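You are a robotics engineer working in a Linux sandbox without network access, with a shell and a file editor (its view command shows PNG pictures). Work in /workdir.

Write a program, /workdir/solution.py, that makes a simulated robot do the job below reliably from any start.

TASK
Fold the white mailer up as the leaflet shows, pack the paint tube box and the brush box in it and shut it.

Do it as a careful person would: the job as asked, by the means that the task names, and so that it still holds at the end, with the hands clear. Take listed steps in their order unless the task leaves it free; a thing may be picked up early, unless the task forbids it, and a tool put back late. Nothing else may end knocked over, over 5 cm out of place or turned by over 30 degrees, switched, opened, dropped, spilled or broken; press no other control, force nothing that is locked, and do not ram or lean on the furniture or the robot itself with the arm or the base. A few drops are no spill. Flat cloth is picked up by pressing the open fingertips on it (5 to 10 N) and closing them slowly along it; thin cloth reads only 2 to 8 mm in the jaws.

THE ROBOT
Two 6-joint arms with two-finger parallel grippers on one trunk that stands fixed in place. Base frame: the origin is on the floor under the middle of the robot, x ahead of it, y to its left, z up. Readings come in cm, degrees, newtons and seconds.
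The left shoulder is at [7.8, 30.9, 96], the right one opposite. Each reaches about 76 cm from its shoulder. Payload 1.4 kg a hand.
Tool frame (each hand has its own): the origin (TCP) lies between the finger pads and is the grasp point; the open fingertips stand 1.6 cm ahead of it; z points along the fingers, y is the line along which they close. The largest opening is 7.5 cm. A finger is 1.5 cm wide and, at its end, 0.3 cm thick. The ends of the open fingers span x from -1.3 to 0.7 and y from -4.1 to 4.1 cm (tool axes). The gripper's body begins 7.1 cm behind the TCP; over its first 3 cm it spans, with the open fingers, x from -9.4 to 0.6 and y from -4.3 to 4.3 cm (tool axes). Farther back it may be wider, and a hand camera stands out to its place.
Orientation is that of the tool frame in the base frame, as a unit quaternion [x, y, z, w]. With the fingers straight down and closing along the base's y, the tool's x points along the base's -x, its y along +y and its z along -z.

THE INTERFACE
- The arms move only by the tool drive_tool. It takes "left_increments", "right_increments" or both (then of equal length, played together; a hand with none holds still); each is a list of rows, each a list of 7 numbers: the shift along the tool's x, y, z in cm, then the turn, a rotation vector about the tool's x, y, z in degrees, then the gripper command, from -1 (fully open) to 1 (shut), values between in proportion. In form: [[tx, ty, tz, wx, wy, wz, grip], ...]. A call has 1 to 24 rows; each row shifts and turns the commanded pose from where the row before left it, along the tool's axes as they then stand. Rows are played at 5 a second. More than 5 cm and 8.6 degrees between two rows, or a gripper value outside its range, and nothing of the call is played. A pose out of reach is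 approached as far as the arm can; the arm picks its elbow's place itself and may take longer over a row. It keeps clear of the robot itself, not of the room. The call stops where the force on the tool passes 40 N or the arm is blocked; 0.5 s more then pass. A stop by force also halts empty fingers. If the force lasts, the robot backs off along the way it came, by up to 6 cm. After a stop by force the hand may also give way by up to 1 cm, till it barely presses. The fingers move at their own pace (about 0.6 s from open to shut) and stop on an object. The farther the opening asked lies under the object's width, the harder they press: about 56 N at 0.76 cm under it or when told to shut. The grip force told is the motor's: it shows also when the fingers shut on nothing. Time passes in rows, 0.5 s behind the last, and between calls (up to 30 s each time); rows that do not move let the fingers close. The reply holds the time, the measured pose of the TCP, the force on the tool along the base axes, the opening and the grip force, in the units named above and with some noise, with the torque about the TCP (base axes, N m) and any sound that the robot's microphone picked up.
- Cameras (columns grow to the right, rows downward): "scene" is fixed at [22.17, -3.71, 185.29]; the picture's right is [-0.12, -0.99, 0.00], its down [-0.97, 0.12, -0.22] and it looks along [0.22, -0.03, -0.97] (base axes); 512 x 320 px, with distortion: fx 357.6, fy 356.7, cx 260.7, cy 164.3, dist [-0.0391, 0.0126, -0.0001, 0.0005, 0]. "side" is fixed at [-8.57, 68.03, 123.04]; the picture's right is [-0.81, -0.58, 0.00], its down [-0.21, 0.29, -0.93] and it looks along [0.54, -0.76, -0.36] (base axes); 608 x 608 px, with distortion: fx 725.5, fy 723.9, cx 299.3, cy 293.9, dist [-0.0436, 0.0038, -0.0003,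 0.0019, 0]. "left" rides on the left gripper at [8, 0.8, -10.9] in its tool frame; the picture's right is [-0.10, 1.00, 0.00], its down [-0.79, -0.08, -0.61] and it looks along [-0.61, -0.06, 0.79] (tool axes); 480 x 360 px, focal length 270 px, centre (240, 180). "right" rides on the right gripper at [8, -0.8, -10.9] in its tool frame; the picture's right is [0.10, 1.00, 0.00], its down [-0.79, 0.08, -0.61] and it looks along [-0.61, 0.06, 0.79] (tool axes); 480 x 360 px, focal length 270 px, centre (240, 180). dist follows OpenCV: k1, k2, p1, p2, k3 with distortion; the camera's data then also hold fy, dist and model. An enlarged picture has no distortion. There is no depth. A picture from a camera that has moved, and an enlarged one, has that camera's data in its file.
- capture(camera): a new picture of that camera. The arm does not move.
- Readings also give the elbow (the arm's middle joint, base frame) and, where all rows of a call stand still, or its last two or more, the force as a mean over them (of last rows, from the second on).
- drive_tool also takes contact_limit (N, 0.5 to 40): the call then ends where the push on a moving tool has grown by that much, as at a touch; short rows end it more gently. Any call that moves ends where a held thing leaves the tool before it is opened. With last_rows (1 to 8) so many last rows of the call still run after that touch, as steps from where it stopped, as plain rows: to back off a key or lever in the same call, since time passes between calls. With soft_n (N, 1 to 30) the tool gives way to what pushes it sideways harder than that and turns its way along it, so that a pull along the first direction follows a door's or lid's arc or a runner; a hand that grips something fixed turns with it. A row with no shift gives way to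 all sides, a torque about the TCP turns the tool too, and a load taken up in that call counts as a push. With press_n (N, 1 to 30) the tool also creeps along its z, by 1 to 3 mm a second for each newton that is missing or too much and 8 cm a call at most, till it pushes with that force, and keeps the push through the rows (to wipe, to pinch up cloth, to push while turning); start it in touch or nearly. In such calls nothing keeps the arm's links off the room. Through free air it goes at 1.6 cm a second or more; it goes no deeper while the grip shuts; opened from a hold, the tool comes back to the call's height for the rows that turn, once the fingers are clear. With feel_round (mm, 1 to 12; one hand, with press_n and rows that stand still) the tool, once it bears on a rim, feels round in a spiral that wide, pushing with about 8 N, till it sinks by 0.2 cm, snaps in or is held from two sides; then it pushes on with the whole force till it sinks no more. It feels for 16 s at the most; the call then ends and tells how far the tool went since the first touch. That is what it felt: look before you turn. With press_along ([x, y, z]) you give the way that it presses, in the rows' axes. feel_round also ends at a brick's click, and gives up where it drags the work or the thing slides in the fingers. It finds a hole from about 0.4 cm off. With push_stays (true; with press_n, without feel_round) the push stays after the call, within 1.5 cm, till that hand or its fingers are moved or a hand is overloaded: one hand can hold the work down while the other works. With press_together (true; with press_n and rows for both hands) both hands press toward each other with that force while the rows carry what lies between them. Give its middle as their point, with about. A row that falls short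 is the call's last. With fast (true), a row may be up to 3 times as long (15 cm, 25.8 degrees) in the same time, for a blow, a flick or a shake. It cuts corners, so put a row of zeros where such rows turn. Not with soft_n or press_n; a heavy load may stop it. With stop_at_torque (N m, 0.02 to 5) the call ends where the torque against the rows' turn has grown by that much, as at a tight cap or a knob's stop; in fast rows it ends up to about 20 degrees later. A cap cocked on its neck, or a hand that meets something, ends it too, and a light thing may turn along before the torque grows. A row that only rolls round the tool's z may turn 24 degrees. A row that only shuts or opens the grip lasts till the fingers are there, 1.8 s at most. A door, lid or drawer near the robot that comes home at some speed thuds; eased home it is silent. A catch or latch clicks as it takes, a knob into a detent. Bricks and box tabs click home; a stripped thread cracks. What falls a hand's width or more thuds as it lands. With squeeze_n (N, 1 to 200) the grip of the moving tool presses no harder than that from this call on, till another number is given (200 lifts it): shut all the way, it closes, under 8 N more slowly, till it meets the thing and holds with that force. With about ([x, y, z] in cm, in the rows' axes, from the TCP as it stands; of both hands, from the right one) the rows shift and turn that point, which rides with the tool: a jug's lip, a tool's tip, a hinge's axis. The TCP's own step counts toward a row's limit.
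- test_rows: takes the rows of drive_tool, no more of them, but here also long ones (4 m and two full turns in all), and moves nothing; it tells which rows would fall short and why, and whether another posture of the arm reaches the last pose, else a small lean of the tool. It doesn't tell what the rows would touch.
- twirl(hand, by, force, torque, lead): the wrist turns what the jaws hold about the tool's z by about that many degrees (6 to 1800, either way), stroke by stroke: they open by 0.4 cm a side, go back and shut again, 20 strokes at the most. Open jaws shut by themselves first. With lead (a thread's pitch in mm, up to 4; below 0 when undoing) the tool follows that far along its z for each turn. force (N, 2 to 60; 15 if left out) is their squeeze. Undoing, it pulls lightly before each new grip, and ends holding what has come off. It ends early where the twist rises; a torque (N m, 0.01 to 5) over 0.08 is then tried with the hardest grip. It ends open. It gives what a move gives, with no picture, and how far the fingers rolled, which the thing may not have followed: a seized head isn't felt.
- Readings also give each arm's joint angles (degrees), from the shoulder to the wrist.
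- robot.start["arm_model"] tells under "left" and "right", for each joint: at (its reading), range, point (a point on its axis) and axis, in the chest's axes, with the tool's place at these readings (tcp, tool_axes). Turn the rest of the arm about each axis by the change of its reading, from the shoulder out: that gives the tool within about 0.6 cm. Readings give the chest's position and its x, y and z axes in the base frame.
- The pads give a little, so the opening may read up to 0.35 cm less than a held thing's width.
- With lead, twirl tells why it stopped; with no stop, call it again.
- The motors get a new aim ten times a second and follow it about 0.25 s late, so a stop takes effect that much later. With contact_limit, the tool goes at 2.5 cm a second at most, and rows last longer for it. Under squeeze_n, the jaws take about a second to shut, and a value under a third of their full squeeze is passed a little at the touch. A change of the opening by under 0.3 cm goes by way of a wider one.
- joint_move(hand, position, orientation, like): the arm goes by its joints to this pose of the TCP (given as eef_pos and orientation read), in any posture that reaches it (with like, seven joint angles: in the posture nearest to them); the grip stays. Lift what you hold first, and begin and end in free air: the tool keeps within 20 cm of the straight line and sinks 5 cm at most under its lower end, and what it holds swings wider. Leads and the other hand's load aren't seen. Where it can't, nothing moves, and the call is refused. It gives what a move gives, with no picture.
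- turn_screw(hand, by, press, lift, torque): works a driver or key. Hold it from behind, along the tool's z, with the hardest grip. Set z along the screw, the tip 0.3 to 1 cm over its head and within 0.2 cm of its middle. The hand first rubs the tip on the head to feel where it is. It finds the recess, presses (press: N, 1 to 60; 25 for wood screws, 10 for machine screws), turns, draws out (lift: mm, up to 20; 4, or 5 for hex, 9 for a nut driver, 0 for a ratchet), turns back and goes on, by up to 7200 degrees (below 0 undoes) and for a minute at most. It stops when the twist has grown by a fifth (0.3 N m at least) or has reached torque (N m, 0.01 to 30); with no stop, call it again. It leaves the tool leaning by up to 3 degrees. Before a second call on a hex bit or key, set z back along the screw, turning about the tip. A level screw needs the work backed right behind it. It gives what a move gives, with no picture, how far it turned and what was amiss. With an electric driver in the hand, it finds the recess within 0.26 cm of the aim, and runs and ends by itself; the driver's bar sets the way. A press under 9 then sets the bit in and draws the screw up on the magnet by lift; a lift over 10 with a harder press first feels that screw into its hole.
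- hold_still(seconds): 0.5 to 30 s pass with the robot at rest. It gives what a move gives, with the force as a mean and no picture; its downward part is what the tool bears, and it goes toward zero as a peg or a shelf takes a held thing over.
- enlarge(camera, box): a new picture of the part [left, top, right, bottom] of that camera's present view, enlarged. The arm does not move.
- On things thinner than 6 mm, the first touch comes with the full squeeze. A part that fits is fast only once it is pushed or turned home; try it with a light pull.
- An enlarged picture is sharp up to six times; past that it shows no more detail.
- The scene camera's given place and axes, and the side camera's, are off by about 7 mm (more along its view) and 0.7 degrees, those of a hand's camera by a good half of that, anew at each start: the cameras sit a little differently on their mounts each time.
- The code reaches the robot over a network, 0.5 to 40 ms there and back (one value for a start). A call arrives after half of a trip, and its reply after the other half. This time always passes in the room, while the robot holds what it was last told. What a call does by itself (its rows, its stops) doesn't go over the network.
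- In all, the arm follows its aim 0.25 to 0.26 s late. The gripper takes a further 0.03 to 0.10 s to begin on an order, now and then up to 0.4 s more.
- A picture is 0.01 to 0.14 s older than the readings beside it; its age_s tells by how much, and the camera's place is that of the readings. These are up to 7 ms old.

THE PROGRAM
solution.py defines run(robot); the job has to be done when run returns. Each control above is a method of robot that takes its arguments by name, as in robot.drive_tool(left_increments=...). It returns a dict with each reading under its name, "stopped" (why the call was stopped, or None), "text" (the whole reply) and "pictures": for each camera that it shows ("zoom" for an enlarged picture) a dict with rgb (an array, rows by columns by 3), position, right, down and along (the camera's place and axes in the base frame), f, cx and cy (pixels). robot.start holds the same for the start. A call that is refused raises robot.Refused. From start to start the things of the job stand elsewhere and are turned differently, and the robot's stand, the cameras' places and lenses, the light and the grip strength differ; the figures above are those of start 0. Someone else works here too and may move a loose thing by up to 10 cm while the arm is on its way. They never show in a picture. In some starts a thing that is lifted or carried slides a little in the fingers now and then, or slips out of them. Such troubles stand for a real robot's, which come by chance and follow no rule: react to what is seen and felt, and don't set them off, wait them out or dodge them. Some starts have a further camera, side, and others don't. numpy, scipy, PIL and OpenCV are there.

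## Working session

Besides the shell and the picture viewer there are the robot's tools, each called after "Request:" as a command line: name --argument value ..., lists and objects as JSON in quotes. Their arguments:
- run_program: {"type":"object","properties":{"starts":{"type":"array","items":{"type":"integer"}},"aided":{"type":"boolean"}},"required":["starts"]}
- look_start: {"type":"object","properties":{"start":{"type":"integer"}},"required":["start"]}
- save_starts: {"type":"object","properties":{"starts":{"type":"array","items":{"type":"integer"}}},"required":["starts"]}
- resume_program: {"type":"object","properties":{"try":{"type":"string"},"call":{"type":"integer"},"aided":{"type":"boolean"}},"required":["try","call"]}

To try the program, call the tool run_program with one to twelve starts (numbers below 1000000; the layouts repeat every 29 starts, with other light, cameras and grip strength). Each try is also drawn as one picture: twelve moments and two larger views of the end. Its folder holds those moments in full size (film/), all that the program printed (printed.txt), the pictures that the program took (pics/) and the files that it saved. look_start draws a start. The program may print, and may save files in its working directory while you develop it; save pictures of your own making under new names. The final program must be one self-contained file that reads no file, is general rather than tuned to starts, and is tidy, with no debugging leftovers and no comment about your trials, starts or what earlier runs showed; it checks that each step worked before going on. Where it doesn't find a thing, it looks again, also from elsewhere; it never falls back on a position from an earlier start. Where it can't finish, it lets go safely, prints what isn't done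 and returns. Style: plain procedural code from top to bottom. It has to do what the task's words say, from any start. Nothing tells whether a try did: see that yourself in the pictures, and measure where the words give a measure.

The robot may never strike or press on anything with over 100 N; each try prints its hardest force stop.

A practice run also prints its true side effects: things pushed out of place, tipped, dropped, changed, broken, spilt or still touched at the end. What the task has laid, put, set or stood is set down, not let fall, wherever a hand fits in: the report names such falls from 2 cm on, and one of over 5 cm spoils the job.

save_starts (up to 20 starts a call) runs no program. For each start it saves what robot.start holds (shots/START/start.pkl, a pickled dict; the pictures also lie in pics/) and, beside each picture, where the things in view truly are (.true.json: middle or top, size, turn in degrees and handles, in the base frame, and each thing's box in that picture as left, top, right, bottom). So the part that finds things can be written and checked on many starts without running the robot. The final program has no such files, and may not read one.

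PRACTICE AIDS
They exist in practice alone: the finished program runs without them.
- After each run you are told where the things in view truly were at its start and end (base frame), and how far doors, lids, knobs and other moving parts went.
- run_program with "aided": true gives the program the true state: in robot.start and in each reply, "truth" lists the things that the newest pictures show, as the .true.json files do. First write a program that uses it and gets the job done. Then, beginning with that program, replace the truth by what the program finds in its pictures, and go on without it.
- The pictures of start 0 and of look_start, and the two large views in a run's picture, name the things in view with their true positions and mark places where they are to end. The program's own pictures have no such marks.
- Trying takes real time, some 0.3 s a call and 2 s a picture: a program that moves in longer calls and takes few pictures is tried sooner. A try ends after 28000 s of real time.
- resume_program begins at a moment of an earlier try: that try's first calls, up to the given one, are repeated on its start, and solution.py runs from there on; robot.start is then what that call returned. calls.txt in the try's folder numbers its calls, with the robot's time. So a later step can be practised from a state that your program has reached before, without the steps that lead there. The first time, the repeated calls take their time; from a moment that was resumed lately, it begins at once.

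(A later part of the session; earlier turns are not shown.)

```bash
cd /workdir && cat fin/b_model.py
```

```text
# ---------------------------------------------------------------- the mailer as hinged panels

HALF = 0.15  # half the card's thickness


def mirrored(outline):
    return [(u, -v) for u, v in outline[::-1]]


def make_panels():
    """name: (parent, point on the hinge, hinge axis, outline on the flat blank, anticlockwise)."""
    panels = {}
    for name, parent, u, way, half in (
            ('floor', None, 0, 0, [(4.4, 8.3), (-4.4, 8.3)]),
            ('front', 'floor', -4.4, 1, [(-4.4, 8), (-9.27, 8), (-9.27, 1.08), (-8.5, .8), (-8.2, .2)]),
            ('back', 'floor', 4.4, -1, [(9.3, 8), (4.4, 8)]),
            ('lid', 'back', 9.3, -1, [(17.8, 7.27), (9.3, 7.27)]),
            ('tuck', 'lid', 17.8, -1, [(22.05, 4.6), (21.9, 5.4), (21.4, 6.1), (20.7, 6.6), (19.9, 6.73),
                                       (17.8, 6.73)])):
        panels[name] = (parent, np.array([u, 0, 0.0]), np.array([0, way, 0.0]), np.array(half + mirrored(half)))
    ear = [(9.02, 8), (8.95, 9.45), (7.5, 11.95), (5.15, 11.95), (4.75, 11.55), (4.75, 8)]
    for hand, s in SIDE.items():
        for name, parent, outline in (
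                ('front ear', 'front', [(-u, v) for u, v in ear[::-1]]),
                ('back ear', 'back', ear),
                ('outer', 'floor', [(4.4, 8.3), (4.53, 9), (4.53, 13.25), (-4.53, 13.25), (-4.53, 9), (-4.4, 8.3)]),
                ('top', hand + ' outer', [(4.12, 13.25), (4.1, 13.9), (-4.1, 13.9), (-4.12, 13.25)]),
                ('inner', hand + ' top', [(4.1, 13.9), (3.8, 18.55), (1.1, 18.55), (.85, 18.85), (-.85, 18.85),
                                          (-1.1, 18.55), (-3.8, 18.55), (-4.1, 13.9)]),
                ('wing', 'lid', [(17.05, 7.27), (15.7, 11.2), (13.1, 11.2), (12.1, 10.6), (11.2, 9.95),
                                 (10.5, 9.25), (9.95, 8.5), (9.62, 7.75), (9.55, 7.27)])):
            panels[f'{hand} {name}'] = (parent, np.array([0, s * outline[0][1], 0]), np.array([s, 0, 0.0]),
                                        np.array(outline if s > 0 else mirrored(outline)))
    return panels


PANELS = make_panels()
HINGES = list(PANELS)[1:]


def place(angles):
    """Each panel's (R, t), taking points of the flat blank to the box frame."""
    poses = {'floor': (np.eye(3), HALF * UP)}
    for name in HINGES:
        parent, point, axis, _ = PANELS[name]
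        R, t = poses[parent]
        turn = rot(axis * angles.get(name, 0))
        poses[name] = (R @ turn, t + R @ (point - turn @ point))
    return poses


def rim_samples(outline, half, step=0.4):
    """Points along both faces' rims of a slab, with the outward and the face's direction at each."""
    rows = []
    for a, b in zip(outline, np.roll(outline, -1, 0)):
        count = max(1, int(np.linalg.norm(b - a) / step))
        du, dv = unit(b - a)
        rows += [[(*(a + (b - a) * (k + .5) / count), face * half), (dv, -du, 0), (0, 0, face)]
                 for k in range(count) for face in (1, -1)]
    return np.array(rows, float)


def slab_faces(outline, half):
    top, bottom = (np.c_[outline, np.full(len(outline), w)] for w in (half, -half))
    return [top, bottom, *np.stack([top, np.roll(top, 1, 0), np.roll(bottom, 1, 0), bottom], 1)]


def hangs_on(name, hinge):
    return name is not None and (name == hinge or hangs_on(PANELS[name][0], hinge))


RIMS = {name: rim_samples(panel[3], HALF) for name, panel in PANELS.items()}
FACES = {name: slab_faces(panel[3], HALF) for name, panel in PANELS.items()}
MOVED_BY = np.array([[hangs_on(name, hinge) for hinge in HINGES] for name in PANELS for _ in RIMS[name]])


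def mailer(pose, angles):
    """The mailer in the base frame: rim samples, faces, and each hinge's point and axis."""
    origin, axes = pose
    poses = {name: (axes @ R, origin + axes @ t) for name, (R, t) in place(angles).items()}
    rims = np.vstack([RIMS[name] @ R.T + [t, ZERO, ZERO] for name, (R, t) in poses.items()])
    faces = [face @ R.T + t for name, (R, t) in poses.items() for face in FACES[name]]
    hinges = np.array([(R @ PANELS[name][1] + t, R @ PANELS[name][2]) for name, (R, t) in poses.items()])
    return rims, faces, hinges[1:]
```

```bash
cd /workdir && cat fin/d_motion.py; grep -n "def flank" -A8 fin/*.py
```

```text
# ---------------------------------------------------------------- moving
# A target is (place of the fingers' end, tool axes, jaw opening, force to exert) in the base frame;
# a part that is None or left out stays as it was.

OPEN, SHUT = 7.5, 0.0
STIFFNESS = np.array([80, 80, 80, 10, 10, 10.0])  # of the joints, in N m a radian
LAG_UP = np.array([.29, .58, .52, .42, .38, .42])  # how far each joint trails a rising command
LAG_DOWN = np.array([.29, .95, .55, .42, .4, .38])
BULK = np.array([[9, 0, -12], [.6, 4.3, -8], [.6, -4.3, -8], [-9.4, 4.3, -8], [-9.4, -4.3, -8],
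                 [-4.45, 0, -13], [-4.45, 0, -17]])  # camera, gripper body and wrist in the tool frame


def to_box(p):
    return (p - S['box'][0]) @ S['box'][1]


def pose_in_box(pose):
    return to_box(pose[0]), S['box'][1].T @ pose[1]


def tip_of(hand):
    return to_box(now(hand)[0])


def target(tip, R=None, gap=None, force=None):
    """A target given in the box frame."""
    origin, axes = S['box']
    return origin + axes @ tip, None if R is None else axes @ R, gap, None if force is None else axes @ force


def jaws_to(gap):
    return None, None, gap


def turned(goal, point, turn, shift=ZERO):
    """A target turned about a point and shifted, all in the box frame."""
    origin, axes = S['box']
    centre, Q = origin + axes @ point, rot(axes @ turn)
    return centre + Q @ (goal[0] - centre) + axes @ shift, Q @ goal[1], *goal[2:]


def shifted(goal, *shift):
    return turned(goal, ZERO, ZERO, shift)


def backed_off(goal, distance, gap=None):
    return goal[0] - distance * goal[1][:, 2], goal[1], goal[2] if gap is None else gap, ZERO


def room(hand, goal):
    """About how many cm a target leaves to the end of the arm's reach and to the trunk."""
    tip, R = goal[:2]
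    q, margin = joints_for(hand, tip, R)
    bulk, forearm = tip + (BULK - TIP) @ R.T, links(hand, q)[0][2] - shoulder(hand)
    off_trunk = np.hypot(np.maximum(bulk[:, 0] - 13, 0), np.maximum(np.abs(bulk[:, 2] - 90.5) - 1.5, 0))
    off_shoulder = np.hypot(*forearm[:2]) + 1.4 * max(forearm[2] + 4, 0) - 16.8
    return min(margin / 3, off_shoulder, *(off_trunk - [2, 0, 0, 0, 0, 3.5, 3.5]))


def eased(hand, goal):
    """The target, leant just enough toward or from the shoulder to leave room."""
    axis = np.cross(unit((goal[0] - shoulder(hand)) * [1, 1, 0]), UP)
    goals = [(goal[0], rot(axis * lean) @ goal[1], *goal[2:]) for lean in sorted(range(-30, 46, 3), key=abs)]
    return max(goals, key=lambda each: min(room(hand, each), 2.5))


def resync(hand):
    """Take the measured pose for the commanded one, as the robot does after a stop."""
    S[hand].update(command=reading(hand), aim=now(hand), q=joints(hand), lead=np.zeros(6), force=ZERO)


def jacobian(hand, q):
    """Metres that the fingers' end moves for a radian of each joint, a row a joint."""
    tips = np.array([true_pose(hand, q + d, np.zeros(12))[0] for d in np.eye(7, 6, -1) * .01])
    return (tips[1:] - tips[0]) / np.radians(.01) / 100


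def waypoints(plan, step, turn, rows):
    """Cut the hands' lists of targets into equally many small steps."""
    ways = {hand: [(*S[hand]['aim'], S[hand]['gap'], S[hand]['force'])] for hand in plan}
    for k in range(max(map(len, plan.values()))):
        legs, count = {}, rows
        for hand, goals in plan.items():
            start = ways[hand][-1]
            goal = [a if b is None else b for a, b in zip(start, (*goals[min(k, len(goals) - 1)], None, None, None))]
            shift, swing, push = goal[0] - start[0], rvec(start[1].T @ goal[1]), goal[3] - start[3]
            needed = max(np.linalg.norm(shift) / step + np.linalg.norm(push) / 3, np.linalg.norm(swing) / turn)
            legs[hand], count = (start, shift, swing, goal[2], push), max(count, int(np.ceil(needed - 1e-6)))
        for hand, ((tip, R, _, force), shift, swing, gap, push) in legs.items():
            ways[hand] += [(tip + shift * f, R @ rot(swing * f), gap, force + push * f)
                           for f in np.arange(1, count + 1) / count]
    return {hand: way[1:] for hand, way in ways.items()}


def commands(hand, way):
    """What to command so that the soft, trailing joints follow a way and exert its forces."""
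    arm = dict(S[hand])
    poses = [(*arm['command'], arm['gap'])]
    arm.update(lead=np.clip(arm['lead'] + arm['q'] - joints(hand), -LAG_DOWN, LAG_UP), q=joints(hand))
    for tip, R, gap, force in way:
        q, margin = joints_for(hand, tip, R)
        if margin < -25:
            raise RuntimeError(f'the {hand} hand cannot reach its place')
        lead = np.clip(arm['lead'] + 6 * (q - arm['q']), -LAG_DOWN, LAG_UP)
        poses.append((*forward(hand, q + lead + np.degrees(jacobian(hand, q) @ force / STIFFNESS)), gap))
        arm.update(q=q, lead=lead, command=poses[-1][:2], aim=(tip, R), gap=gap, force=force)
    S[hand] = arm
    return poses


def next_rows(poses, start, first, slow):
    """One call's rows from the start poses through the poses from first on, and the pose each row leads to."""
    rows, index, start = {hand: [] for hand in poses}, [], dict(start)
    for i in range(first, min(map(len, poses.values()))):
        moves = {hand: ((each[i][0] - start[hand][0]) @ start[hand][1], rvec(start[hand][1].T @ each[i][1]))
                 for hand, each in poses.items()}
        count = 1 + int(max(max(np.linalg.norm(t) / 4.9, np.linalg.norm(w) / 8.5) for t, w in moves.values()))
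        count = min(24, 4 * count) if slow and not index else count
        if index and len(index) + count > 24:
            break
        for hand, (t, w) in moves.items():
            grip = np.clip(1 - 2 * poses[hand][i][2] / OPEN, -1, 1)
            rows[hand] += [np.r_[rot(-w * k / count) @ t / count, w / count, grip].tolist() for k in range(count)]
            start[hand] = poses[hand][i]
        index += [i] * count
    return rows, index


def go(plan, step=2.5, turn=6, rows=1, hold=0, **options):
    """Move hands together through their targets, in steps of at most so many cm and degrees and at least
    so many rows a target, then hold for some rows. One stop is followed up slowly. Returns what was heard."""
    plan = {hand: goals if isinstance(goals, list) else [goals] for hand, goals in plan.items()}
    ways = waypoints(plan, step, turn, rows)
    poses = {hand: commands(hand, way + way[-1:] * hold) for hand, way in ways.items()}
    start, count = {hand: each[0] for hand, each in poses.items()}, min(map(len, poses.values()))
    first, stopped, heard = 1, False, ''
    while first < count:
        batch, index = next_rows(poses, start, first, stopped)
        reply = S['last'] = S['robot'].drive_tool(**{hand + '_increments': batch[hand] for hand in batch}, **options)
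        first, heard = index[-1] + 1, heard + reply['text']
        start = {hand: each[index[-1]] for hand, each in poses.items()}
        S['upset'] = S['upset'] or bool(reply['stopped']) or 'out of reach' in reply['text']
        if reply['stopped']:
            row = re.search(r'row (\d+)', reply['stopped'])
            if stopped or not row:
                for hand in HANDS:
                    resync(hand)
                break
            first, stopped = index[min(int(row[1]), len(index)) - 1], True
            start = {hand: reading(hand) for hand in HANDS}
            poses = {hand: poses.get(hand, [(*S[hand]['command'], S[hand]['gap'])] * count) for hand in HANDS}
        elif 'out of reach' in reply['text']:
            for hand in plan:
                settle(hand)
            break
    return heard


def settle(hand):
    """Bring the commanded pose back to the hand after it fell short."""
    pose = reading(hand)
    try:
        S['last'] = S['robot'].joint_move(hand=hand, position=pose[0].tolist(),
                                          orientation=list(S['last'][hand + '_orientation']))
    except S['robot'].Refused:
        pass
    resync(hand)
    S[hand]['command'] = pose


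def realign(hand):
    """After an upset the commanded pose is known only roughly; a hand in free air shows where it lies."""
    arm = S[hand]
    (p, R), (aim, Q) = reading(hand), forward(hand, arm['q'])
    free = not arm['force'].any() and (arm['gap'] > SHUT or jaws(hand) < .1)
    if S['upset'] and free and (np.linalg.norm(p - aim) > .45 or np.linalg.norm(rvec(R @ Q.T)) > 1.5):
        arm.update(command=(arm['command'][0] + p - aim, R @ Q.T @ arm['command'][1]), q=joints(hand), aim=now(hand))


def insist(hand, up):
    """Add force till a loaded hand is at its aim or over it. Returns that force in the box frame."""
    up, added = S['box'][1] @ up, ZERO
    for _ in range(2):
        error = S[hand]['aim'][0] - now(hand)[0]
        error -= up * min(0, up @ error)
        if np.linalg.norm(error) < .4:
            break
        J = jacobian(hand, S[hand]['q'])
        wanted = added + np.linalg.solve(100 * J.T @ (J / STIFFNESS[:, None]) + .12 * np.eye(3), .75 * error)
        wanted *= min(1, 5 / np.linalg.norm(wanted))
        go({hand: (None, None, None, S[hand]['force'] + wanted - added)}, rows=2)
        added = wanted
    return added @ S['box'][1]


def wait(seconds):
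    S['last'] = S['robot'].hold_still(seconds=seconds)


fin/g_walls.py:42:def flank(s, lean, ahead):
fin/g_walls.py-43-    """Tool axes that close across the box, with the fingers leant inward from side s, and ahead."""
fin/g_walls.py-44-    return pointing(-90 * s, lean, 180) @ rot([0, -ahead, 0])
fin/g_walls.py-45-
fin/g_walls.py-46-
fin/g_walls.py-47-def flat_on(outward, up, lean, flip=1):
fin/g_walls.py-48-    """Tool axes with the fingers in a panel's plane, coming from above and leant from outward."""
fin/g_walls.py-49-    outward, up = np.array(outward, float), np.array(up, float)
fin/g_walls.py-50-    return frame(-sin(lean) * outward - cos(lean) * up, x=flip * (cos(lean) * outward - sin(lean) * up))
```

```bash
cd /workdir && sed -n '/== fold_side at call 2/,$p' runs/072_start87/log.txt | cut -c1-250
```

```text
(no output)
```

```bash
cd /workdir && tail -48 runs/072_start87/log.txt | cut -c1-230; grep -E "fold_flap|fold_wing|grip|insist" runs/072_start87/trace.txt | tail -24 | cut -c1-260
```

```text
156 change_hands:8 sc 145/0 moved [-0.1 -0.2] e [-0.7  0.3] 0.2 front 85(84) back 88(86) | back=86 front=84 Lbe=89 Lfe=89 Lin=97 Lout=90 Ltop=84 Rin=11 Rtop=3 @40.0 -10.7 y-12 t2
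161 change_hands:16 sc 132/4 moved [-0.5  0.5] e [-0.7  0.2] 0.3 | back=86 front=84 Lbe=89 Lfe=89 Lin=97 Lout=90 Ltop=84 Rin=11 Rtop=3 @41.2 9.3 y10 t2
== change_hands at call 161, t=255
172 fold_ear:11 sc 122/0 moved [0.4 0.3] e [-0.7  0.1] 0.2 Rfe 92(93) front 87(85) back 86(86) | back=86 front=85 Lbe=89 Lfe=89 Lin=96 Lout=90 Ltop=84 Rfe=93 Rin=11 Rtop=3 @41.6 9.7 y11 t1
184 fold_ear:11 sc 139/0 moved [-0.2 -0. ] e [-0.7  0. ] 0.4 Rbe 92(92) front 85(85) back 87(86) | back=86 front=85 Lbe=89 Lfe=89 Lin=96 Lout=90 Ltop=84 Rbe=92 Rin=10 @41.4 9.7 y9 t1
== fold_ears at call 184, t=292
191 fold_side:15 sc 133/0 moved [-0.8  0.5] e [-0.7  0. ] 0.3 front 84(85) back 86(86) | back=86 front=85 Lbe=89 Lfe=89 Lin=97 Lout=90 Ltop=84 Rbe=92 Rin=12 Rtop=4 @40.6 10.2 y9 t1
197 roll_side:19 TEXT ['heard: click']
== fold_side at call 198, t=314
206 free_tray:11 sc 119/0 moved [-1.8  0.8] e [-0.8  0.1] -0.6 | back=86 Lout=89 Ltop=84 Rbe=89 Rfe=89 Rin=98 Rout=89 Rtop=81 @39.0 0.7 y-1 t0
208 sight_item:9 item l left (array([54. , 35.4]), 1, True) ([55.1, 34.8, 75.5], 0.0, 90)
212 carry_item:9 TEXT ['stopped in row 21 (left hand): the held thing left the tool; the commanded pose is now the measured one']
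216 search_item:5 item l scene (array([44. , 16.6]), -92, False) ([44.8, 16.6, 74.6], -91.0, 0)
218 sight_item:9 item l left (array([43.8, 16.9]), -91, False) ([44.8, 16.6, 74.6], -91.0, 0)
225 pack:5 sc 63/0 moved [ 0.1 -0.2] e [-0.7 -0. ] 0.9 | back=86 front=85 Lbe=89 Lin=95 Lout=89 Ltop=84 Rin=98 Rtop=81 @39.0 0.7 y-2 t0
in hand [-0.  -0.3 -0.1] [array([ 0.8, -0.2,  0. ])]
233 set_in_tray:9 sc 180/0 moved [0.2 0.1] e [-0.7  0.1] 0.1 | Lbe=89 Lfe=89 Lin=95 Lout=89 Ltop=84 Rbe=89 Rin=98 Rout=89 Rtop=81 @39.2 0.7 y-3 t0
in tray True [('paint tube box', array([ 17.5, -36. ,   2. ]), 90), ('brush box', array([ 2.6, -0.6,  0.9]), 0)]
placed l [ 2.  -0.5  0.9] False [array([ 1.9, -0.6,  0.8])]
243 set_in_tray:9 sc 178/0 moved [ 0.6 -0.1] e [-0.6  0.1] 0.5 | Lbe=89 Lfe=89 Lin=95 Lout=89 Ltop=84 Rbe=89 Rin=98 Rout=89 Rtop=80 @39.7 0.6 y-4 t0
in tray True [('paint tube box', array([ 17.3, -35.8,   2. ]), 90), ('brush box', array([ 2.6, -0.1,  0.9]), 0)]
placed l [ 1.8 -0.   1. ] False [array([ 1.9, -0.1,  0.8])]
245 sight_item:9 item r right (array([ 53.8, -36.1]), 0, True) ([54.1, -36.1, 76.0], 180.0, 90)
252 pack:5 sc 98/0 moved [0.1 0.1] e [-0.5  0.2] 0.7 | back=80 front=85 Ltop=84 Rbe=89 Rfe=89 Rin=98 Rout=89 Rtop=80 @39.7 0.6 y-4 t0
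in hand [-0.1  0.4 -0.2] [array([ 0.6, -0.4,  0.2])]
260 set_in_tray:9 sc 232/0 moved [-0.2 -0.1] e [-0.7  0.1] 0.5 | Lbe=89 Lfe=89 Lin=95 Lout=89 Ltop=84 Rbe=89 Rfe=89 Rin=98 Rout=89 Rtop=80 @39.7 0.6 y-4 t0
in tray True [('paint tube box', array([-0.7, -0.5,  2.3]), 90), ('brush box', array([ 2.6, -0.2,  0.9]), 0)]
placed r [-1.3 -0.3  2.3] True [array([-1.4, -0.4,  2.2])]
== pack_items at call 260, t=391
264 fold_wings:8 sc 143/0 moved [ 0.1 -0.1] e [-0.6  0. ] 0.7 lid -1(-1) back 80(?) | Lbe=89 Lin=95 Lout=89 Ltop=84 Rbe=89 Rin=98 Rout=89 Rtop=80 @39.7 0.6 y-4 t0
271 fold_wings:8 sc 226/0 moved [0.3 0.1] e [-0.6  0. ] 0.0 lid -4(-1) back 81(80) | back=80 Lbe=89 Ltop=84 Rbe=89 Rfe=89 Rin=98 Rout=89 Rtop=80 @40.0 0.7 y-5 t0
277 fold_wings:18 sc 178/0 moved [-0.7 -0. ] e [-0.6  0. ] 0.5 lid -4(-2) back 81(80) Rwing 0(0) | back=80 Lbe=89 Lfe=89 Lin=95 Lout=89 Ltop=84 lid=-2 Rbe=89 Rtop=80 @39.3 0.7 y-5 t0
288 fold_wings:22 sc 182/0 moved [-0.4  0.2] e [-0.7  0. ] -0.1 Rwing 98(93) lid -3(-1) | back=80 Lbe=89 Lin=95 Lout=89 Ltop=84 Rbe=89 Rout=89 Rtop=80 Rwing=93 @38.9 0.9 y-6 t2
290 fold_wings:31 TEXT ['left hand out of reach, approached as far as the arm can: row 7 (row 7: joint 4 at its end (1 is at the should']
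Traceback (most recent call last):
  File "solution.py", line 1934, in g
    try: f()
         ~^^
  File "solution.py", line 1660, in fold_wings
    measure('lid', 'back')
    ~~~~~~~^^^^^^^^^^^^^^^
  File "solution.py", line 1910, in measure
    before=S['box']; r=_measure(*free,**k); o,R=S['box']; t=_tbox(); T=_tang()
                       ~~~~~~~~^^^^^^^^^^^
  File "solution.py", line 890, in measure
    raise RuntimeError('the mailer is not to be seen as it should be')
RuntimeError: the mailer is not to be seen as it should be

# 264 fold_wings:8 sc 143/0 moved [ 0.1 -0.1] e [-0.6  0. ] 0.7 lid -1(-1) back 80(?) | Lbe=89 Lin=95 Lout=89 Ltop=84 Rbe=89 Rin=98 Rout=89 Rtop=80 @39.7 0.6 y-4 t0
265 fold_wings:9 l [ 7.   0.9 12.3] e[ 0.4 -0.1  0.5] F[-2  1  1] g5.06 r [  4.9 -17.   14. ] e[ 0.  -0.1  0. ] F[-1  1  0] g0.00 | back=80 front=85 Lbe=89 Lfe=89 Lin=95 Lout=89 Ltop=84 Rtop=80 @39.9 0.6 y-4 t14
266 fold_wings:10 l [ 7.2  0.9 12.4] e[ 0.6 -0.1  0.6] F[0 0 1] g0.04 r [  4.9 -17.   14. ] e[ 0.  -0.1  0. ] F[-1 -1  0] g0.00 | back=80 front=85 Lbe=89 Lin=95 Lout=89 Ltop=84 lid=-2 Rbe=89 Rtop=80 @39.8 0.6 y-4 t7
267 fold_wings:13 l [ 9.5  4.1 18. ] e[ 1.8 -0.6  0.3] F[-3  0 -1] g0.04 r [  4.9 -17.   14. ] e[ 0.  -0.1  0. ] F[-2  0  0] g0.00 | back=80 Lbe=89 Ltop=84 Rbe=89 Rfe=89 Rin=98 Rout=89 Rtop=80 @39.8 0.6 y-4 t3
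268 fold_wings:6 l [ 9.   4.2 17.7] e[ 1.3 -0.5  0.1] F[-2  0 -1] g5.03 r [  4.9 -17.   14. ] e[-0.1 -0.   0. ] F[-1  1  0] g0.00 | back=80 Lbe=89 Ltop=84 Rbe=89 Rfe=89 Rin=98 Rout=89 Rtop=80 @40.0 0.7 y-5 t0
# 271 fold_wings:8 sc 226/0 moved [0.3 0.1] e [-0.6  0. ] 0.0 lid -4(-1) back 81(80) | back=80 Lbe=89 Ltop=84 Rbe=89 Rfe=89 Rin=98 Rout=89 Rtop=80 @40.0 0.7 y-5 t0
272 fold_wings:9 l [ 5.6  1.4 11.3] e[-1.1  0.4 -0.6] F[ 0  0 -1] g5.03 r [  5.1 -17.   14. ] e[-0.1 -0.   0. ] F[0 0 0] g0.00 | back=80 Lbe=89 Lfe=89 Lin=95 Lout=89 Ltop=84 Rbe=89 Rtop=80 @40.0 0.7 y-5 t0
273 fold_wings:10 l [ 6.3  1.3 12.2] e[-0.4  0.3  0.4] F[1 0 0] g0.24 r [  5.1 -17.   14. ] e[-0.1 -0.1  0. ] F[-1  1  0] g0.00 | back=80 Lbe=89 Lfe=89 Lin=95 Lout=89 Ltop=84 lid=-3 Rbe=89 Rtop=80 @39.2 0.7 y-5 t0
274 fold_wings:16 l [ 6.2  1.1 11.7] e[-0.5  0.1 -0.1] F[ 3 -1 11] g0.24 r [  5.1 -17.   14. ] e[-0.1 -0.1  0. ] F[0 0 0] g0.00 | back=80 Lbe=89 Lfe=89 Lin=95 Lout=89 Ltop=84 lid=-2 Rbe=89 Rtop=80 @39.3 0.7 y-5 t0
# 277 fold_wings:18 sc 178/0 moved [-0.7 -0. ] e [-0.6  0. ] 0.5 lid -4(-2) back 81(80) Rwing 0(0) | back=80 Lbe=89 Lfe=89 Lin=95 Lout=89 Ltop=84 lid=-2 Rbe=89 Rtop=80 @39.3 0.7 y-5 t0
278 fold_flap:22 l [ 6.9  1.2 11.7] e[-0.5  0.1 -0.1] F[ 3 -1 10] g0.24 r [  8.4 -10.3   9.3] e[ 0.3 -0.3  0.6] F[1 0 0] g0.00 | back=80 Lbe=89 Lin=95 Ltop=84 Rbe=89 Rin=98 Rout=89 Rtop=80 @39.2 0.7 y-5 t0
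279 fold_flap:23 l [ 6.7  1.1 11.7] e[-0.7  0.1 -0.1] F[ 3  1 10] g0.24 r [ 4.3 -9.2  9.6] e[ 0.2 -0.3 -0. ] F[ 3 -2 -1] g0.00 | back=80 Lbe=89 Ltop=84 lid=-3 Rbe=89 Rfe=89 Rin=98 Rout=89 Rtop=80 Rwing=40 @39.0 0.8 y-6 t0
280 fold_flap:27 l [ 6.6  1.1 11.7] e[-0.8  0.1 -0.1] F[ 3  1 10] g0.24 r [ 6.  -8.7  9.2] e[-0.3 -0.1  0.1] F[-2 -1 -1] g4.41 | back=80 Lbe=89 Ltop=84 lid=-3 Rbe=89 Rfe=89 Rin=98 Rout=89 Rtop=80 Rwing=58 @39.0 0.9 y-6 t0
281 fold_flap:30 l [ 6.6  1.1 11.7] e[-0.7  0.1 -0.1] F[ 2  0 10] g0.24 r [ 6.  -7.9  9.2] e[ 0.  -0.2  0. ] F[ 1 -4  2] g4.31 | back=80 Lbe=89 Ltop=84 lid=-2 Rbe=89 Rfe=89 Rin=98 Rout=89 Rtop=80 Rwing=74 @38.9 0.9 y-6 t0
282 fold_flap:30 l [ 6.6  1.1 11.7] e[-0.7  0.1 -0.1] F[ 3  0 10] g0.24 r [ 5.9 -6.9  9.3] e[ 0.2 -0.4 -0. ] F[ 1 -3  0] g4.01 | back=80 Lbe=89 Ltop=84 Rbe=89 Rfe=89 Rin=98 Rout=89 Rtop=80 Rwing=104 @38.9 0.9 y-6 t1
283 insist:11 l [ 6.6  1.2 11.7] e[-0.7  0.1 -0.1] F[3 1 9] g0.24 r [ 6.  -6.6  9.3] e[ 0.3 -0.1 -0. ] F[ 2 -3  0] g4.01 | back=80 Lbe=89 Ltop=84 Rbe=89 Rfe=89 Rin=98 Rout=89 Rtop=80 Rwing=113 @38.9 0.9 y-6 t1
284 fold_flap:32 l [ 6.7  1.2 11.7] e[-0.7  0.2 -0.1] F[2 0 9] g0.24 r [ 5.8 -5.   9.2] e[-0.1 -0.3 -0.1] F[ 0 -1  0] g0.47 | back=80 Lbe=89 Ltop=84 Rbe=89 Rfe=89 Rin=98 Rout=89 Rtop=80 Rwing=172 @38.9 0.9 y-6 t2
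285 fold_flap:35 l [ 6.7  1.2 11.7] e[-0.7  0.2 -0.1] F[2 1 9] g0.24 r [  6.4 -14.9  11.3] e[ 0.1 -0.1 -0. ] F[-2  1  1] g4.38 | back=80 Lbe=89 Lin=95 Lout=89 Ltop=84 Rbe=89 Rout=89 Rtop=80 Rwing=93 @38.9 0.9 y-6 t2
# 288 fold_wings:22 sc 182/0 moved [-0.4  0.2] e [-0.7  0. ] -0.1 Rwing 98(93) lid -3(-1) | back=80 Lbe=89 Lin=95 Lout=89 Ltop=84 Rbe=89 Rout=89 Rtop=80 Rwing=93 @38.9 0.9 y-6 t2
289 fold_wings:27 l [ 6.4  1.2 12. ] e[-0.2  0.2  0.2] F[ 3 -1  2] g0.24 r [  7.3 -14.9  11.3] e[ 0.1 -0.1 -0. ] F[-1  0  0] g4.38 | back=80 Lbe=89 Lin=95 Lout=89 Ltop=84 lid=-3 Rbe=89 Rout=89 Rtop=80 Rwing=93 @38.4 1.1 y-6 t0
# 290 fold_wings:31 TEXT ['left hand out of reach, approached as far as the arm can: row 7 (row 7: joint 4 at its end (1 is at the should']
291 fold_wings:31 l [ 9.2  3.8 16.6] e[0. 0. 0.] F[-3  1 -2] g4.05 r [  7.3 -14.9  11.3] e[ 0.2 -0.1 -0. ] F[-2  0  1] g4.38 | back=80 Lbe=89 Ltop=84 Rbe=89 Rfe=89 Rin=98 Rout=89 Rtop=80 Rwing=93 @38.4 1.1 y-6 t0
292 fold_wings:6 l [ 5.8 16.1 16.3] e[ 0.8 -0.9  2.3] F[ 1 -1  6] g0.20 r [ 7.9 -4.6 17.7] e[-0.   0.1  0. ] F[-2 -1  0] g5.03 | back=80 Lbe=89 Ltop=84 lid=8 Rbe=89 Rfe=89 Rin=98 Rout=89 Rtop=80 Rwing=93 tuck=4 @40.2 4.3 y-6 t33
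  File "solution.py", line 1660, in fold_wings
```

```bash
cd /workdir && cat fin/i_lid.py
```

```text
# ---------------------------------------------------------------- wings, tuck flap and lid

LID_STATES = ((91, 89), (75, 89), (55, 89), (55, 45), (38, 80), (35, 50), (18, 80), (10, 55))  # lid, tuck flap


def at_lid_top(hand, gap, force=ZERO):
    s = SIDE[hand]
    return target(on_panel('lid', 16.3, s), flat_on([0, s, 0], panel_axes('lid')[0], 32), gap, force)


def on_rim(out=0, up=0, newtons=0, gap=1.1):
    """The left hand on top of the left side wall."""
    return at_side(1, 7.85 + out - (gap - 1.1) / 2, 5.2 + up, 35, gap, -newtons * UP, ahead=20, u=-1)


def fold_wings():
    """One hand holds the lid by its top while the other folds a wing in."""
    expect({'lid': 3})
    for worker, holder in ((RIGHT, LEFT), (LEFT, RIGHT)):
        s, wing = SIDE[worker], worker + ' wing'
        for _ in range(3):
            go({holder: [shifted(at_lid_top(holder, 5), 0, -8 * s, 8), backed_off(at_lid_top(holder, 5), 7)],
                worker: target([5, 17 * s, 14], flat_on([0, s, 0], UP, 62), SHUT, ZERO)}, turn=8)
            measure('lid', 'back')
            go({holder: at_lid_top(holder, 5)})
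            go({holder: [at_lid_top(holder, 2), shut(at_lid_top(holder, .3))]}, rows=3, hold=1)
            if jaws(holder) > .1:
                break
            go({holder: backed_off(at_lid_top(holder, SHUT), 7)})
        else:
            raise RuntimeError('the lid cannot be held')
        go({holder: shut(at_lid_top(holder, .3, [0, 1.5 * s, -11]))}, rows=2)
        for nudge in NUDGES:
            measure('lid', 'back', wing)
            up, _, inward = panel_axes('lid')
            pinched = fold_flap(worker, on_panel('lid', 13.6, 7.27 * s), nudge, [0, s, 0], inward, up,
                                lean=65, push=2.4, radius=2.8)
            measure(wing, 'lid', guesses=[{wing: a} for a in ((98,) if pinched else (20, 55))])
            if pinched and S['angles'][wing] > 80:
                break
        else:
            raise RuntimeError(f'the {wing} does not stay in')
        go({holder: shut(at_lid_top(holder, .3))}, rows=2)
        if worker == LEFT:
            set_box(max(40.5, S['edge'] + 7), 7, -7)
            go({worker: on_rim(9, 9), holder: shut(at_lid_top(holder, .3))}, step=1)
        go({holder: [at_lid_top(holder, 4), backed_off(at_lid_top(holder, 4), 8)]}, rows=3)


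def at_tuck(lid, tuck, gap=SHUT, newtons=0):
    up = panel_axes('tuck', lid=lid, tuck=tuck)[0]
    return target(on_panel('tuck', 20, -2, lid=lid, tuck=tuck), flat_on([0, -1, 0], up, 42), gap, -newtons * UP)


def fold_tuck():
    """With the tray held down by its rim, the right hand bends the tuck flap over."""
    go({LEFT: on_rim(3, 3), RIGHT: backed_off(at_tuck(3, 0, 5), 5)}, turn=8)
    measure('lid', 'back', 'left wing', 'right wing')
    for _ in range(3):
        lid, tuck = S['angles']['lid'], S['angles'].get('tuck', 0)
        go({LEFT: [on_rim(1.5, .4), on_rim(0, .4), on_rim(0, 0, 9)], RIGHT: at_tuck(lid, tuck, 5)}, rows=3)
        go({RIGHT: [at_tuck(lid, tuck, 2), at_tuck(lid, tuck)]}, rows=3, hold=1)
        go({RIGHT: [at_tuck(a, b, SHUT, newtons) for a, b, newtons in
                    ((-6, 25, 1), (-15, 50, 3), (-24, 75, 4), (-32, 100, 5), (-33, 112, 5.5))]}, rows=2, hold=2)
        bent = jaws(RIGHT) > .1
        go({RIGHT: [at_tuck(-10, 80, SHUT, 2), at_tuck(28, 52), at_tuck(11, 54)]}, rows=3)
        loose = at_tuck(11, 54, 3)
        go({RIGHT: [loose, backed_off(loose, 6), shifted(backed_off(loose, 6), 0, -3, 3)]}, rows=3)
        expect({'back': 90, 'lid': 5, 'tuck': 55})
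        if bent:
            measure('lid', 'back', guesses=[{'back': a} for a in (90, 81)])
            return
        measure('lid', 'tuck', guesses=[{'tuck': a} for a in (2, 28, 55)])
    raise RuntimeError('the tuck flap does not stay bent')


def astride(point, slope, gap, force=ZERO):
    """The right hand with its front finger at a point and the other one gap farther back, up a slope."""
    R = flat_on([0, -1, 0], wall_swing(BACK, slope), 54)
    return target(point + gap / 2 * wall_up(BACK, slope) - .6 * R[:, 0], R, gap, force)


def fork(lid, tuck, below=2, down=0, ahead=0, loose=0):
    """The open right hand over the fold between lid and tuck flap, a finger on each, which keeps the flap bent."""
    front = on_panel('tuck', 20.6, 3, -HALF - loose, lid=lid, tuck=tuck)
    span = on_panel('lid', 17.8 - below, 3, -HALF - loose, lid=lid) - front
    up, _, inward = panel_axes('lid', lid=lid)
    return astride(front, max(-42, atan(span[2], span[0])), np.linalg.norm(span), ahead * inward - down * up)


def forked():
    """The angles of lid and tuck flap that the right hand's fingers tell."""
    def slope(d):
        return atan(-d[0], d[2]) + np.degrees(HALF / np.hypot(d[0], d[2]))

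    tip, R = pose_in_box(now(RIGHT))
    middle, half = tip + .6 * R[:, 0], R[:, 1] * np.sign(R[0, 1] + R[2, 1] / 2) * jaws(RIGHT) / 2
    lean = slope(middle + half - on_panel('lid', 9.3, 0))
    lid = lean + 90 - S['angles']['back']
    return lid, (slope(middle - half - on_panel('lid', 17.8, 0, lid=lid)) - lean) % 360


def on_lid(lid, slope, gap, ahead=0, down=0):
    """The right hand's rear finger on top of the lid."""
    return astride(on_panel('lid', 15.8, 2.5, -HALF, lid=lid) - gap * wall_up(BACK, slope), slope, gap,
                   [ahead, 0, -down])


def backstop(off=0, newtons=0):
    """The left hand behind the back wall, which keeps the tray from sliding."""
    R = rot(-6 * UP) @ flat_on([0, 1, 0], wall_up(BACK, 86), 40, -1)
    return target(on_panel('back', 9.3, 4.6) + [.55 + off, 0, -.9], R, SHUT, [-newtons, 0, 0])


def lower_lid():
    """Take lid and tuck flap in the fork and lower them, with the flap bent enough to pass inside the front wall."""
    lid, tuck = S['angles']['lid'], S['angles']['tuck']
    loose, touching = fork(lid, tuck, 1.3, loose=1.2), fork(lid + 5, tuck, 1.3, .5)
    go({RIGHT: [shifted(loose, 0, -3, 3.5), loose]}, turn=8)
    expect({'back': 91})
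    aim, ahead, down = max(25, lid - 6), np.interp(lid, (20, 45), (0, -1.8)), 4.4
    go({RIGHT: [touching, fork(max(19, lid - 4), max(tuck, 70), 1.7, 2.2, .7 * ahead),
                fork(aim, max(tuck, 85), 2, 3.7, ahead)]}, rows=3)
    ahead += .8
    for k in range(16):
        lid, tuck = forked()
        if aim == 73 and tuck > 96:
            break
        ahead = np.clip(ahead + .1 * np.clip(aim - lid - 2, -12, 8), -2.5, 4)
        down = np.clip(down + .06 * np.clip(116 - tuck, -15, 12), 2.5, 9)
        bent = k == 0 or tuck > min(110, 89 + .45 * lid)
        aim = lid + 12 if bent else min(lid + 3, 50)
        aim = 73 if aim > 67 else aim
        go({RIGHT: fork(aim, 104 if k or tuck > 103 else 98, 2, down, ahead)}, rows=3)
    go({RIGHT: [on_lid(73, 25, 3.3, 2, 4.5), on_lid(76, 4, 3.8, 1, 5), on_lid(80, 0, 5.6, 0, 5)]}, rows=3)


def square_front():
    """With the lid held down, press the front wall against the tuck flap till its crease has set."""
    go({LEFT: [backstop(1.5), backstop(.1)], RIGHT: [on_lid(91, 0, 6.2, 0, 7), on_lid(91, 18, 6.2, 0, 7)]}, rows=3)
    go({LEFT: [backstop(), backstop(0, 2), backstop(0, 4.5)],
        RIGHT: [on_lid(91, 20, 4.6, 1, 7), on_lid(91, 22, 3.5, 3, 7), on_lid(91, 24, 2.8, 5, 7)]}, rows=3, hold=2)
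    wait(12)
    go({LEFT: [backstop(.1), backstop(1.5)], RIGHT: [on_lid(91, 14, 5.6, 0, 4), on_lid(91, 0, 5.6, 0, 2)]}, rows=3)


def shut_lid():
    """Tuck the lid in and press it home, then see with the hands clear that it doesn't spring back."""
    for attempt in range(5):
        if S['angles']['lid'] < 65:
            if attempt:
                go({LEFT: [on_rim(9, 7), on_rim(3, 3), on_rim(1.5, .4), on_rim(0, .4), on_rim(0, 0, 9)]}, rows=3)
            lower_lid()
            go({LEFT: [on_rim(.2, .2, 0, 2), on_rim(1.8, 1.6, 0, 2)]}, rows=3)
        else:
            go({LEFT: on_rim(9, 7), RIGHT: on_lid(60, 0, 5.6)}, turn=8)
        go({RIGHT: on_lid(91, 0, 5.6, 0, 8)}, rows=4)
        go({LEFT: [shifted(backstop(2), -1.5, 10, 3), shifted(backstop(2), 0, 5, 1)]}, turn=8)
        too_high = now(RIGHT)[0][2] - S[RIGHT]['aim'][0][2]
        if too_high < .9:
            expect({'lid': 91, 'tuck': 89})
            measure()
            square_front()
        top = on_lid(91, 0, 5.6)
        go({LEFT: [shifted(backstop(1.5), 0, 6, 2.5), target([-1, 17, 12], flank(1, 25, 20))],
            RIGHT: [shifted(top, 0, 0, 1.5 + too_high), shifted(top, 0, -1, 6), shifted(top, 0, -8, 9)]}, rows=3)
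        go({hand: eased(hand, target([-1, 16 * s, 19], pointing(-90 * s, 20, 90 * s), OPEN, ZERO))
            for hand, s in SIDE.items()}, turn=8)
        wait(20)
        measure('lid', 'tuck', 'front', guesses=[{'lid': lid, 'tuck': tuck} for lid, tuck in LID_STATES])
        if S['angles']['lid'] > 78 and too_high < .45:
            return
    raise RuntimeError('the lid does not stay shut')


# ---------------------------------------------------------------- the job

STEPS = (('find the mailer', calibrate),
         ('move the two boxes aside', clear_table),
         ('take up the mailer', raise_back_off_table),
         ('raise the lid', take_lid),
         ('fold the back wall', crease_back),
         ('raise the front wall', take_front),
         ('fold the front wall', crease_front),
         ('fold the first two ears', fold_ears),
         ('roll the first side wall', fold_side),
         ('change hands', change_hands),
         ('fold the other two ears', fold_ears),
         ('roll the other side wall', fold_side),
         ('pack the two boxes', pack_items),
         ('fold the wings', fold_wings),
         ('fold the tuck flap', fold_tuck),
         ('shut the lid', shut_lid))


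def let_go():
    """Set a carried item down, ease off, open the jaws and draw the hands back."""
    if S['carrier']:
        hand = S['carrier']
        go({hand: over_item(hand, S['spots'][hand], 0, 24, SHUT, 7.5)})
        set_aside(hand, 24)
    go({hand: (*now(hand), jaws(hand) + 1.5, ZERO) for hand in HANDS}, rows=4, squeeze_n=200)
    for hand in HANDS:
        tip, R = now(hand)
        ways = [(tip + length * unit(UP - R[:, 2]), R) for length in (12, 9, 6, 3)]
        go({hand: max(ways, key=lambda goal: min(room(hand, goal), 1))})


def run(robot):
    S.clear()
    S.update(robot=robot, last=robot.start, angles={}, items={}, tints={}, holder=None, carrier=None, upset=False)
    S['scene error'] = np.zeros(6)
    for hand in HANDS:
        S[hand] = {'errors': np.zeros(12), 'mount': ZERO, 'gap': OPEN}
        resync(hand)
    S['overview'] = as_view('scene', robot.start['pictures']['scene'])
    for k, (_, step) in enumerate(STEPS):
        try:
            step()
        except (RuntimeError, ValueError, robot.Refused) as trouble:
            print(f'Stopped: {trouble}. Not done:', ', '.join(name for name, _ in STEPS[k:]))
            let_go()
            return
    print('The mailer is folded, packed and shut.')
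```

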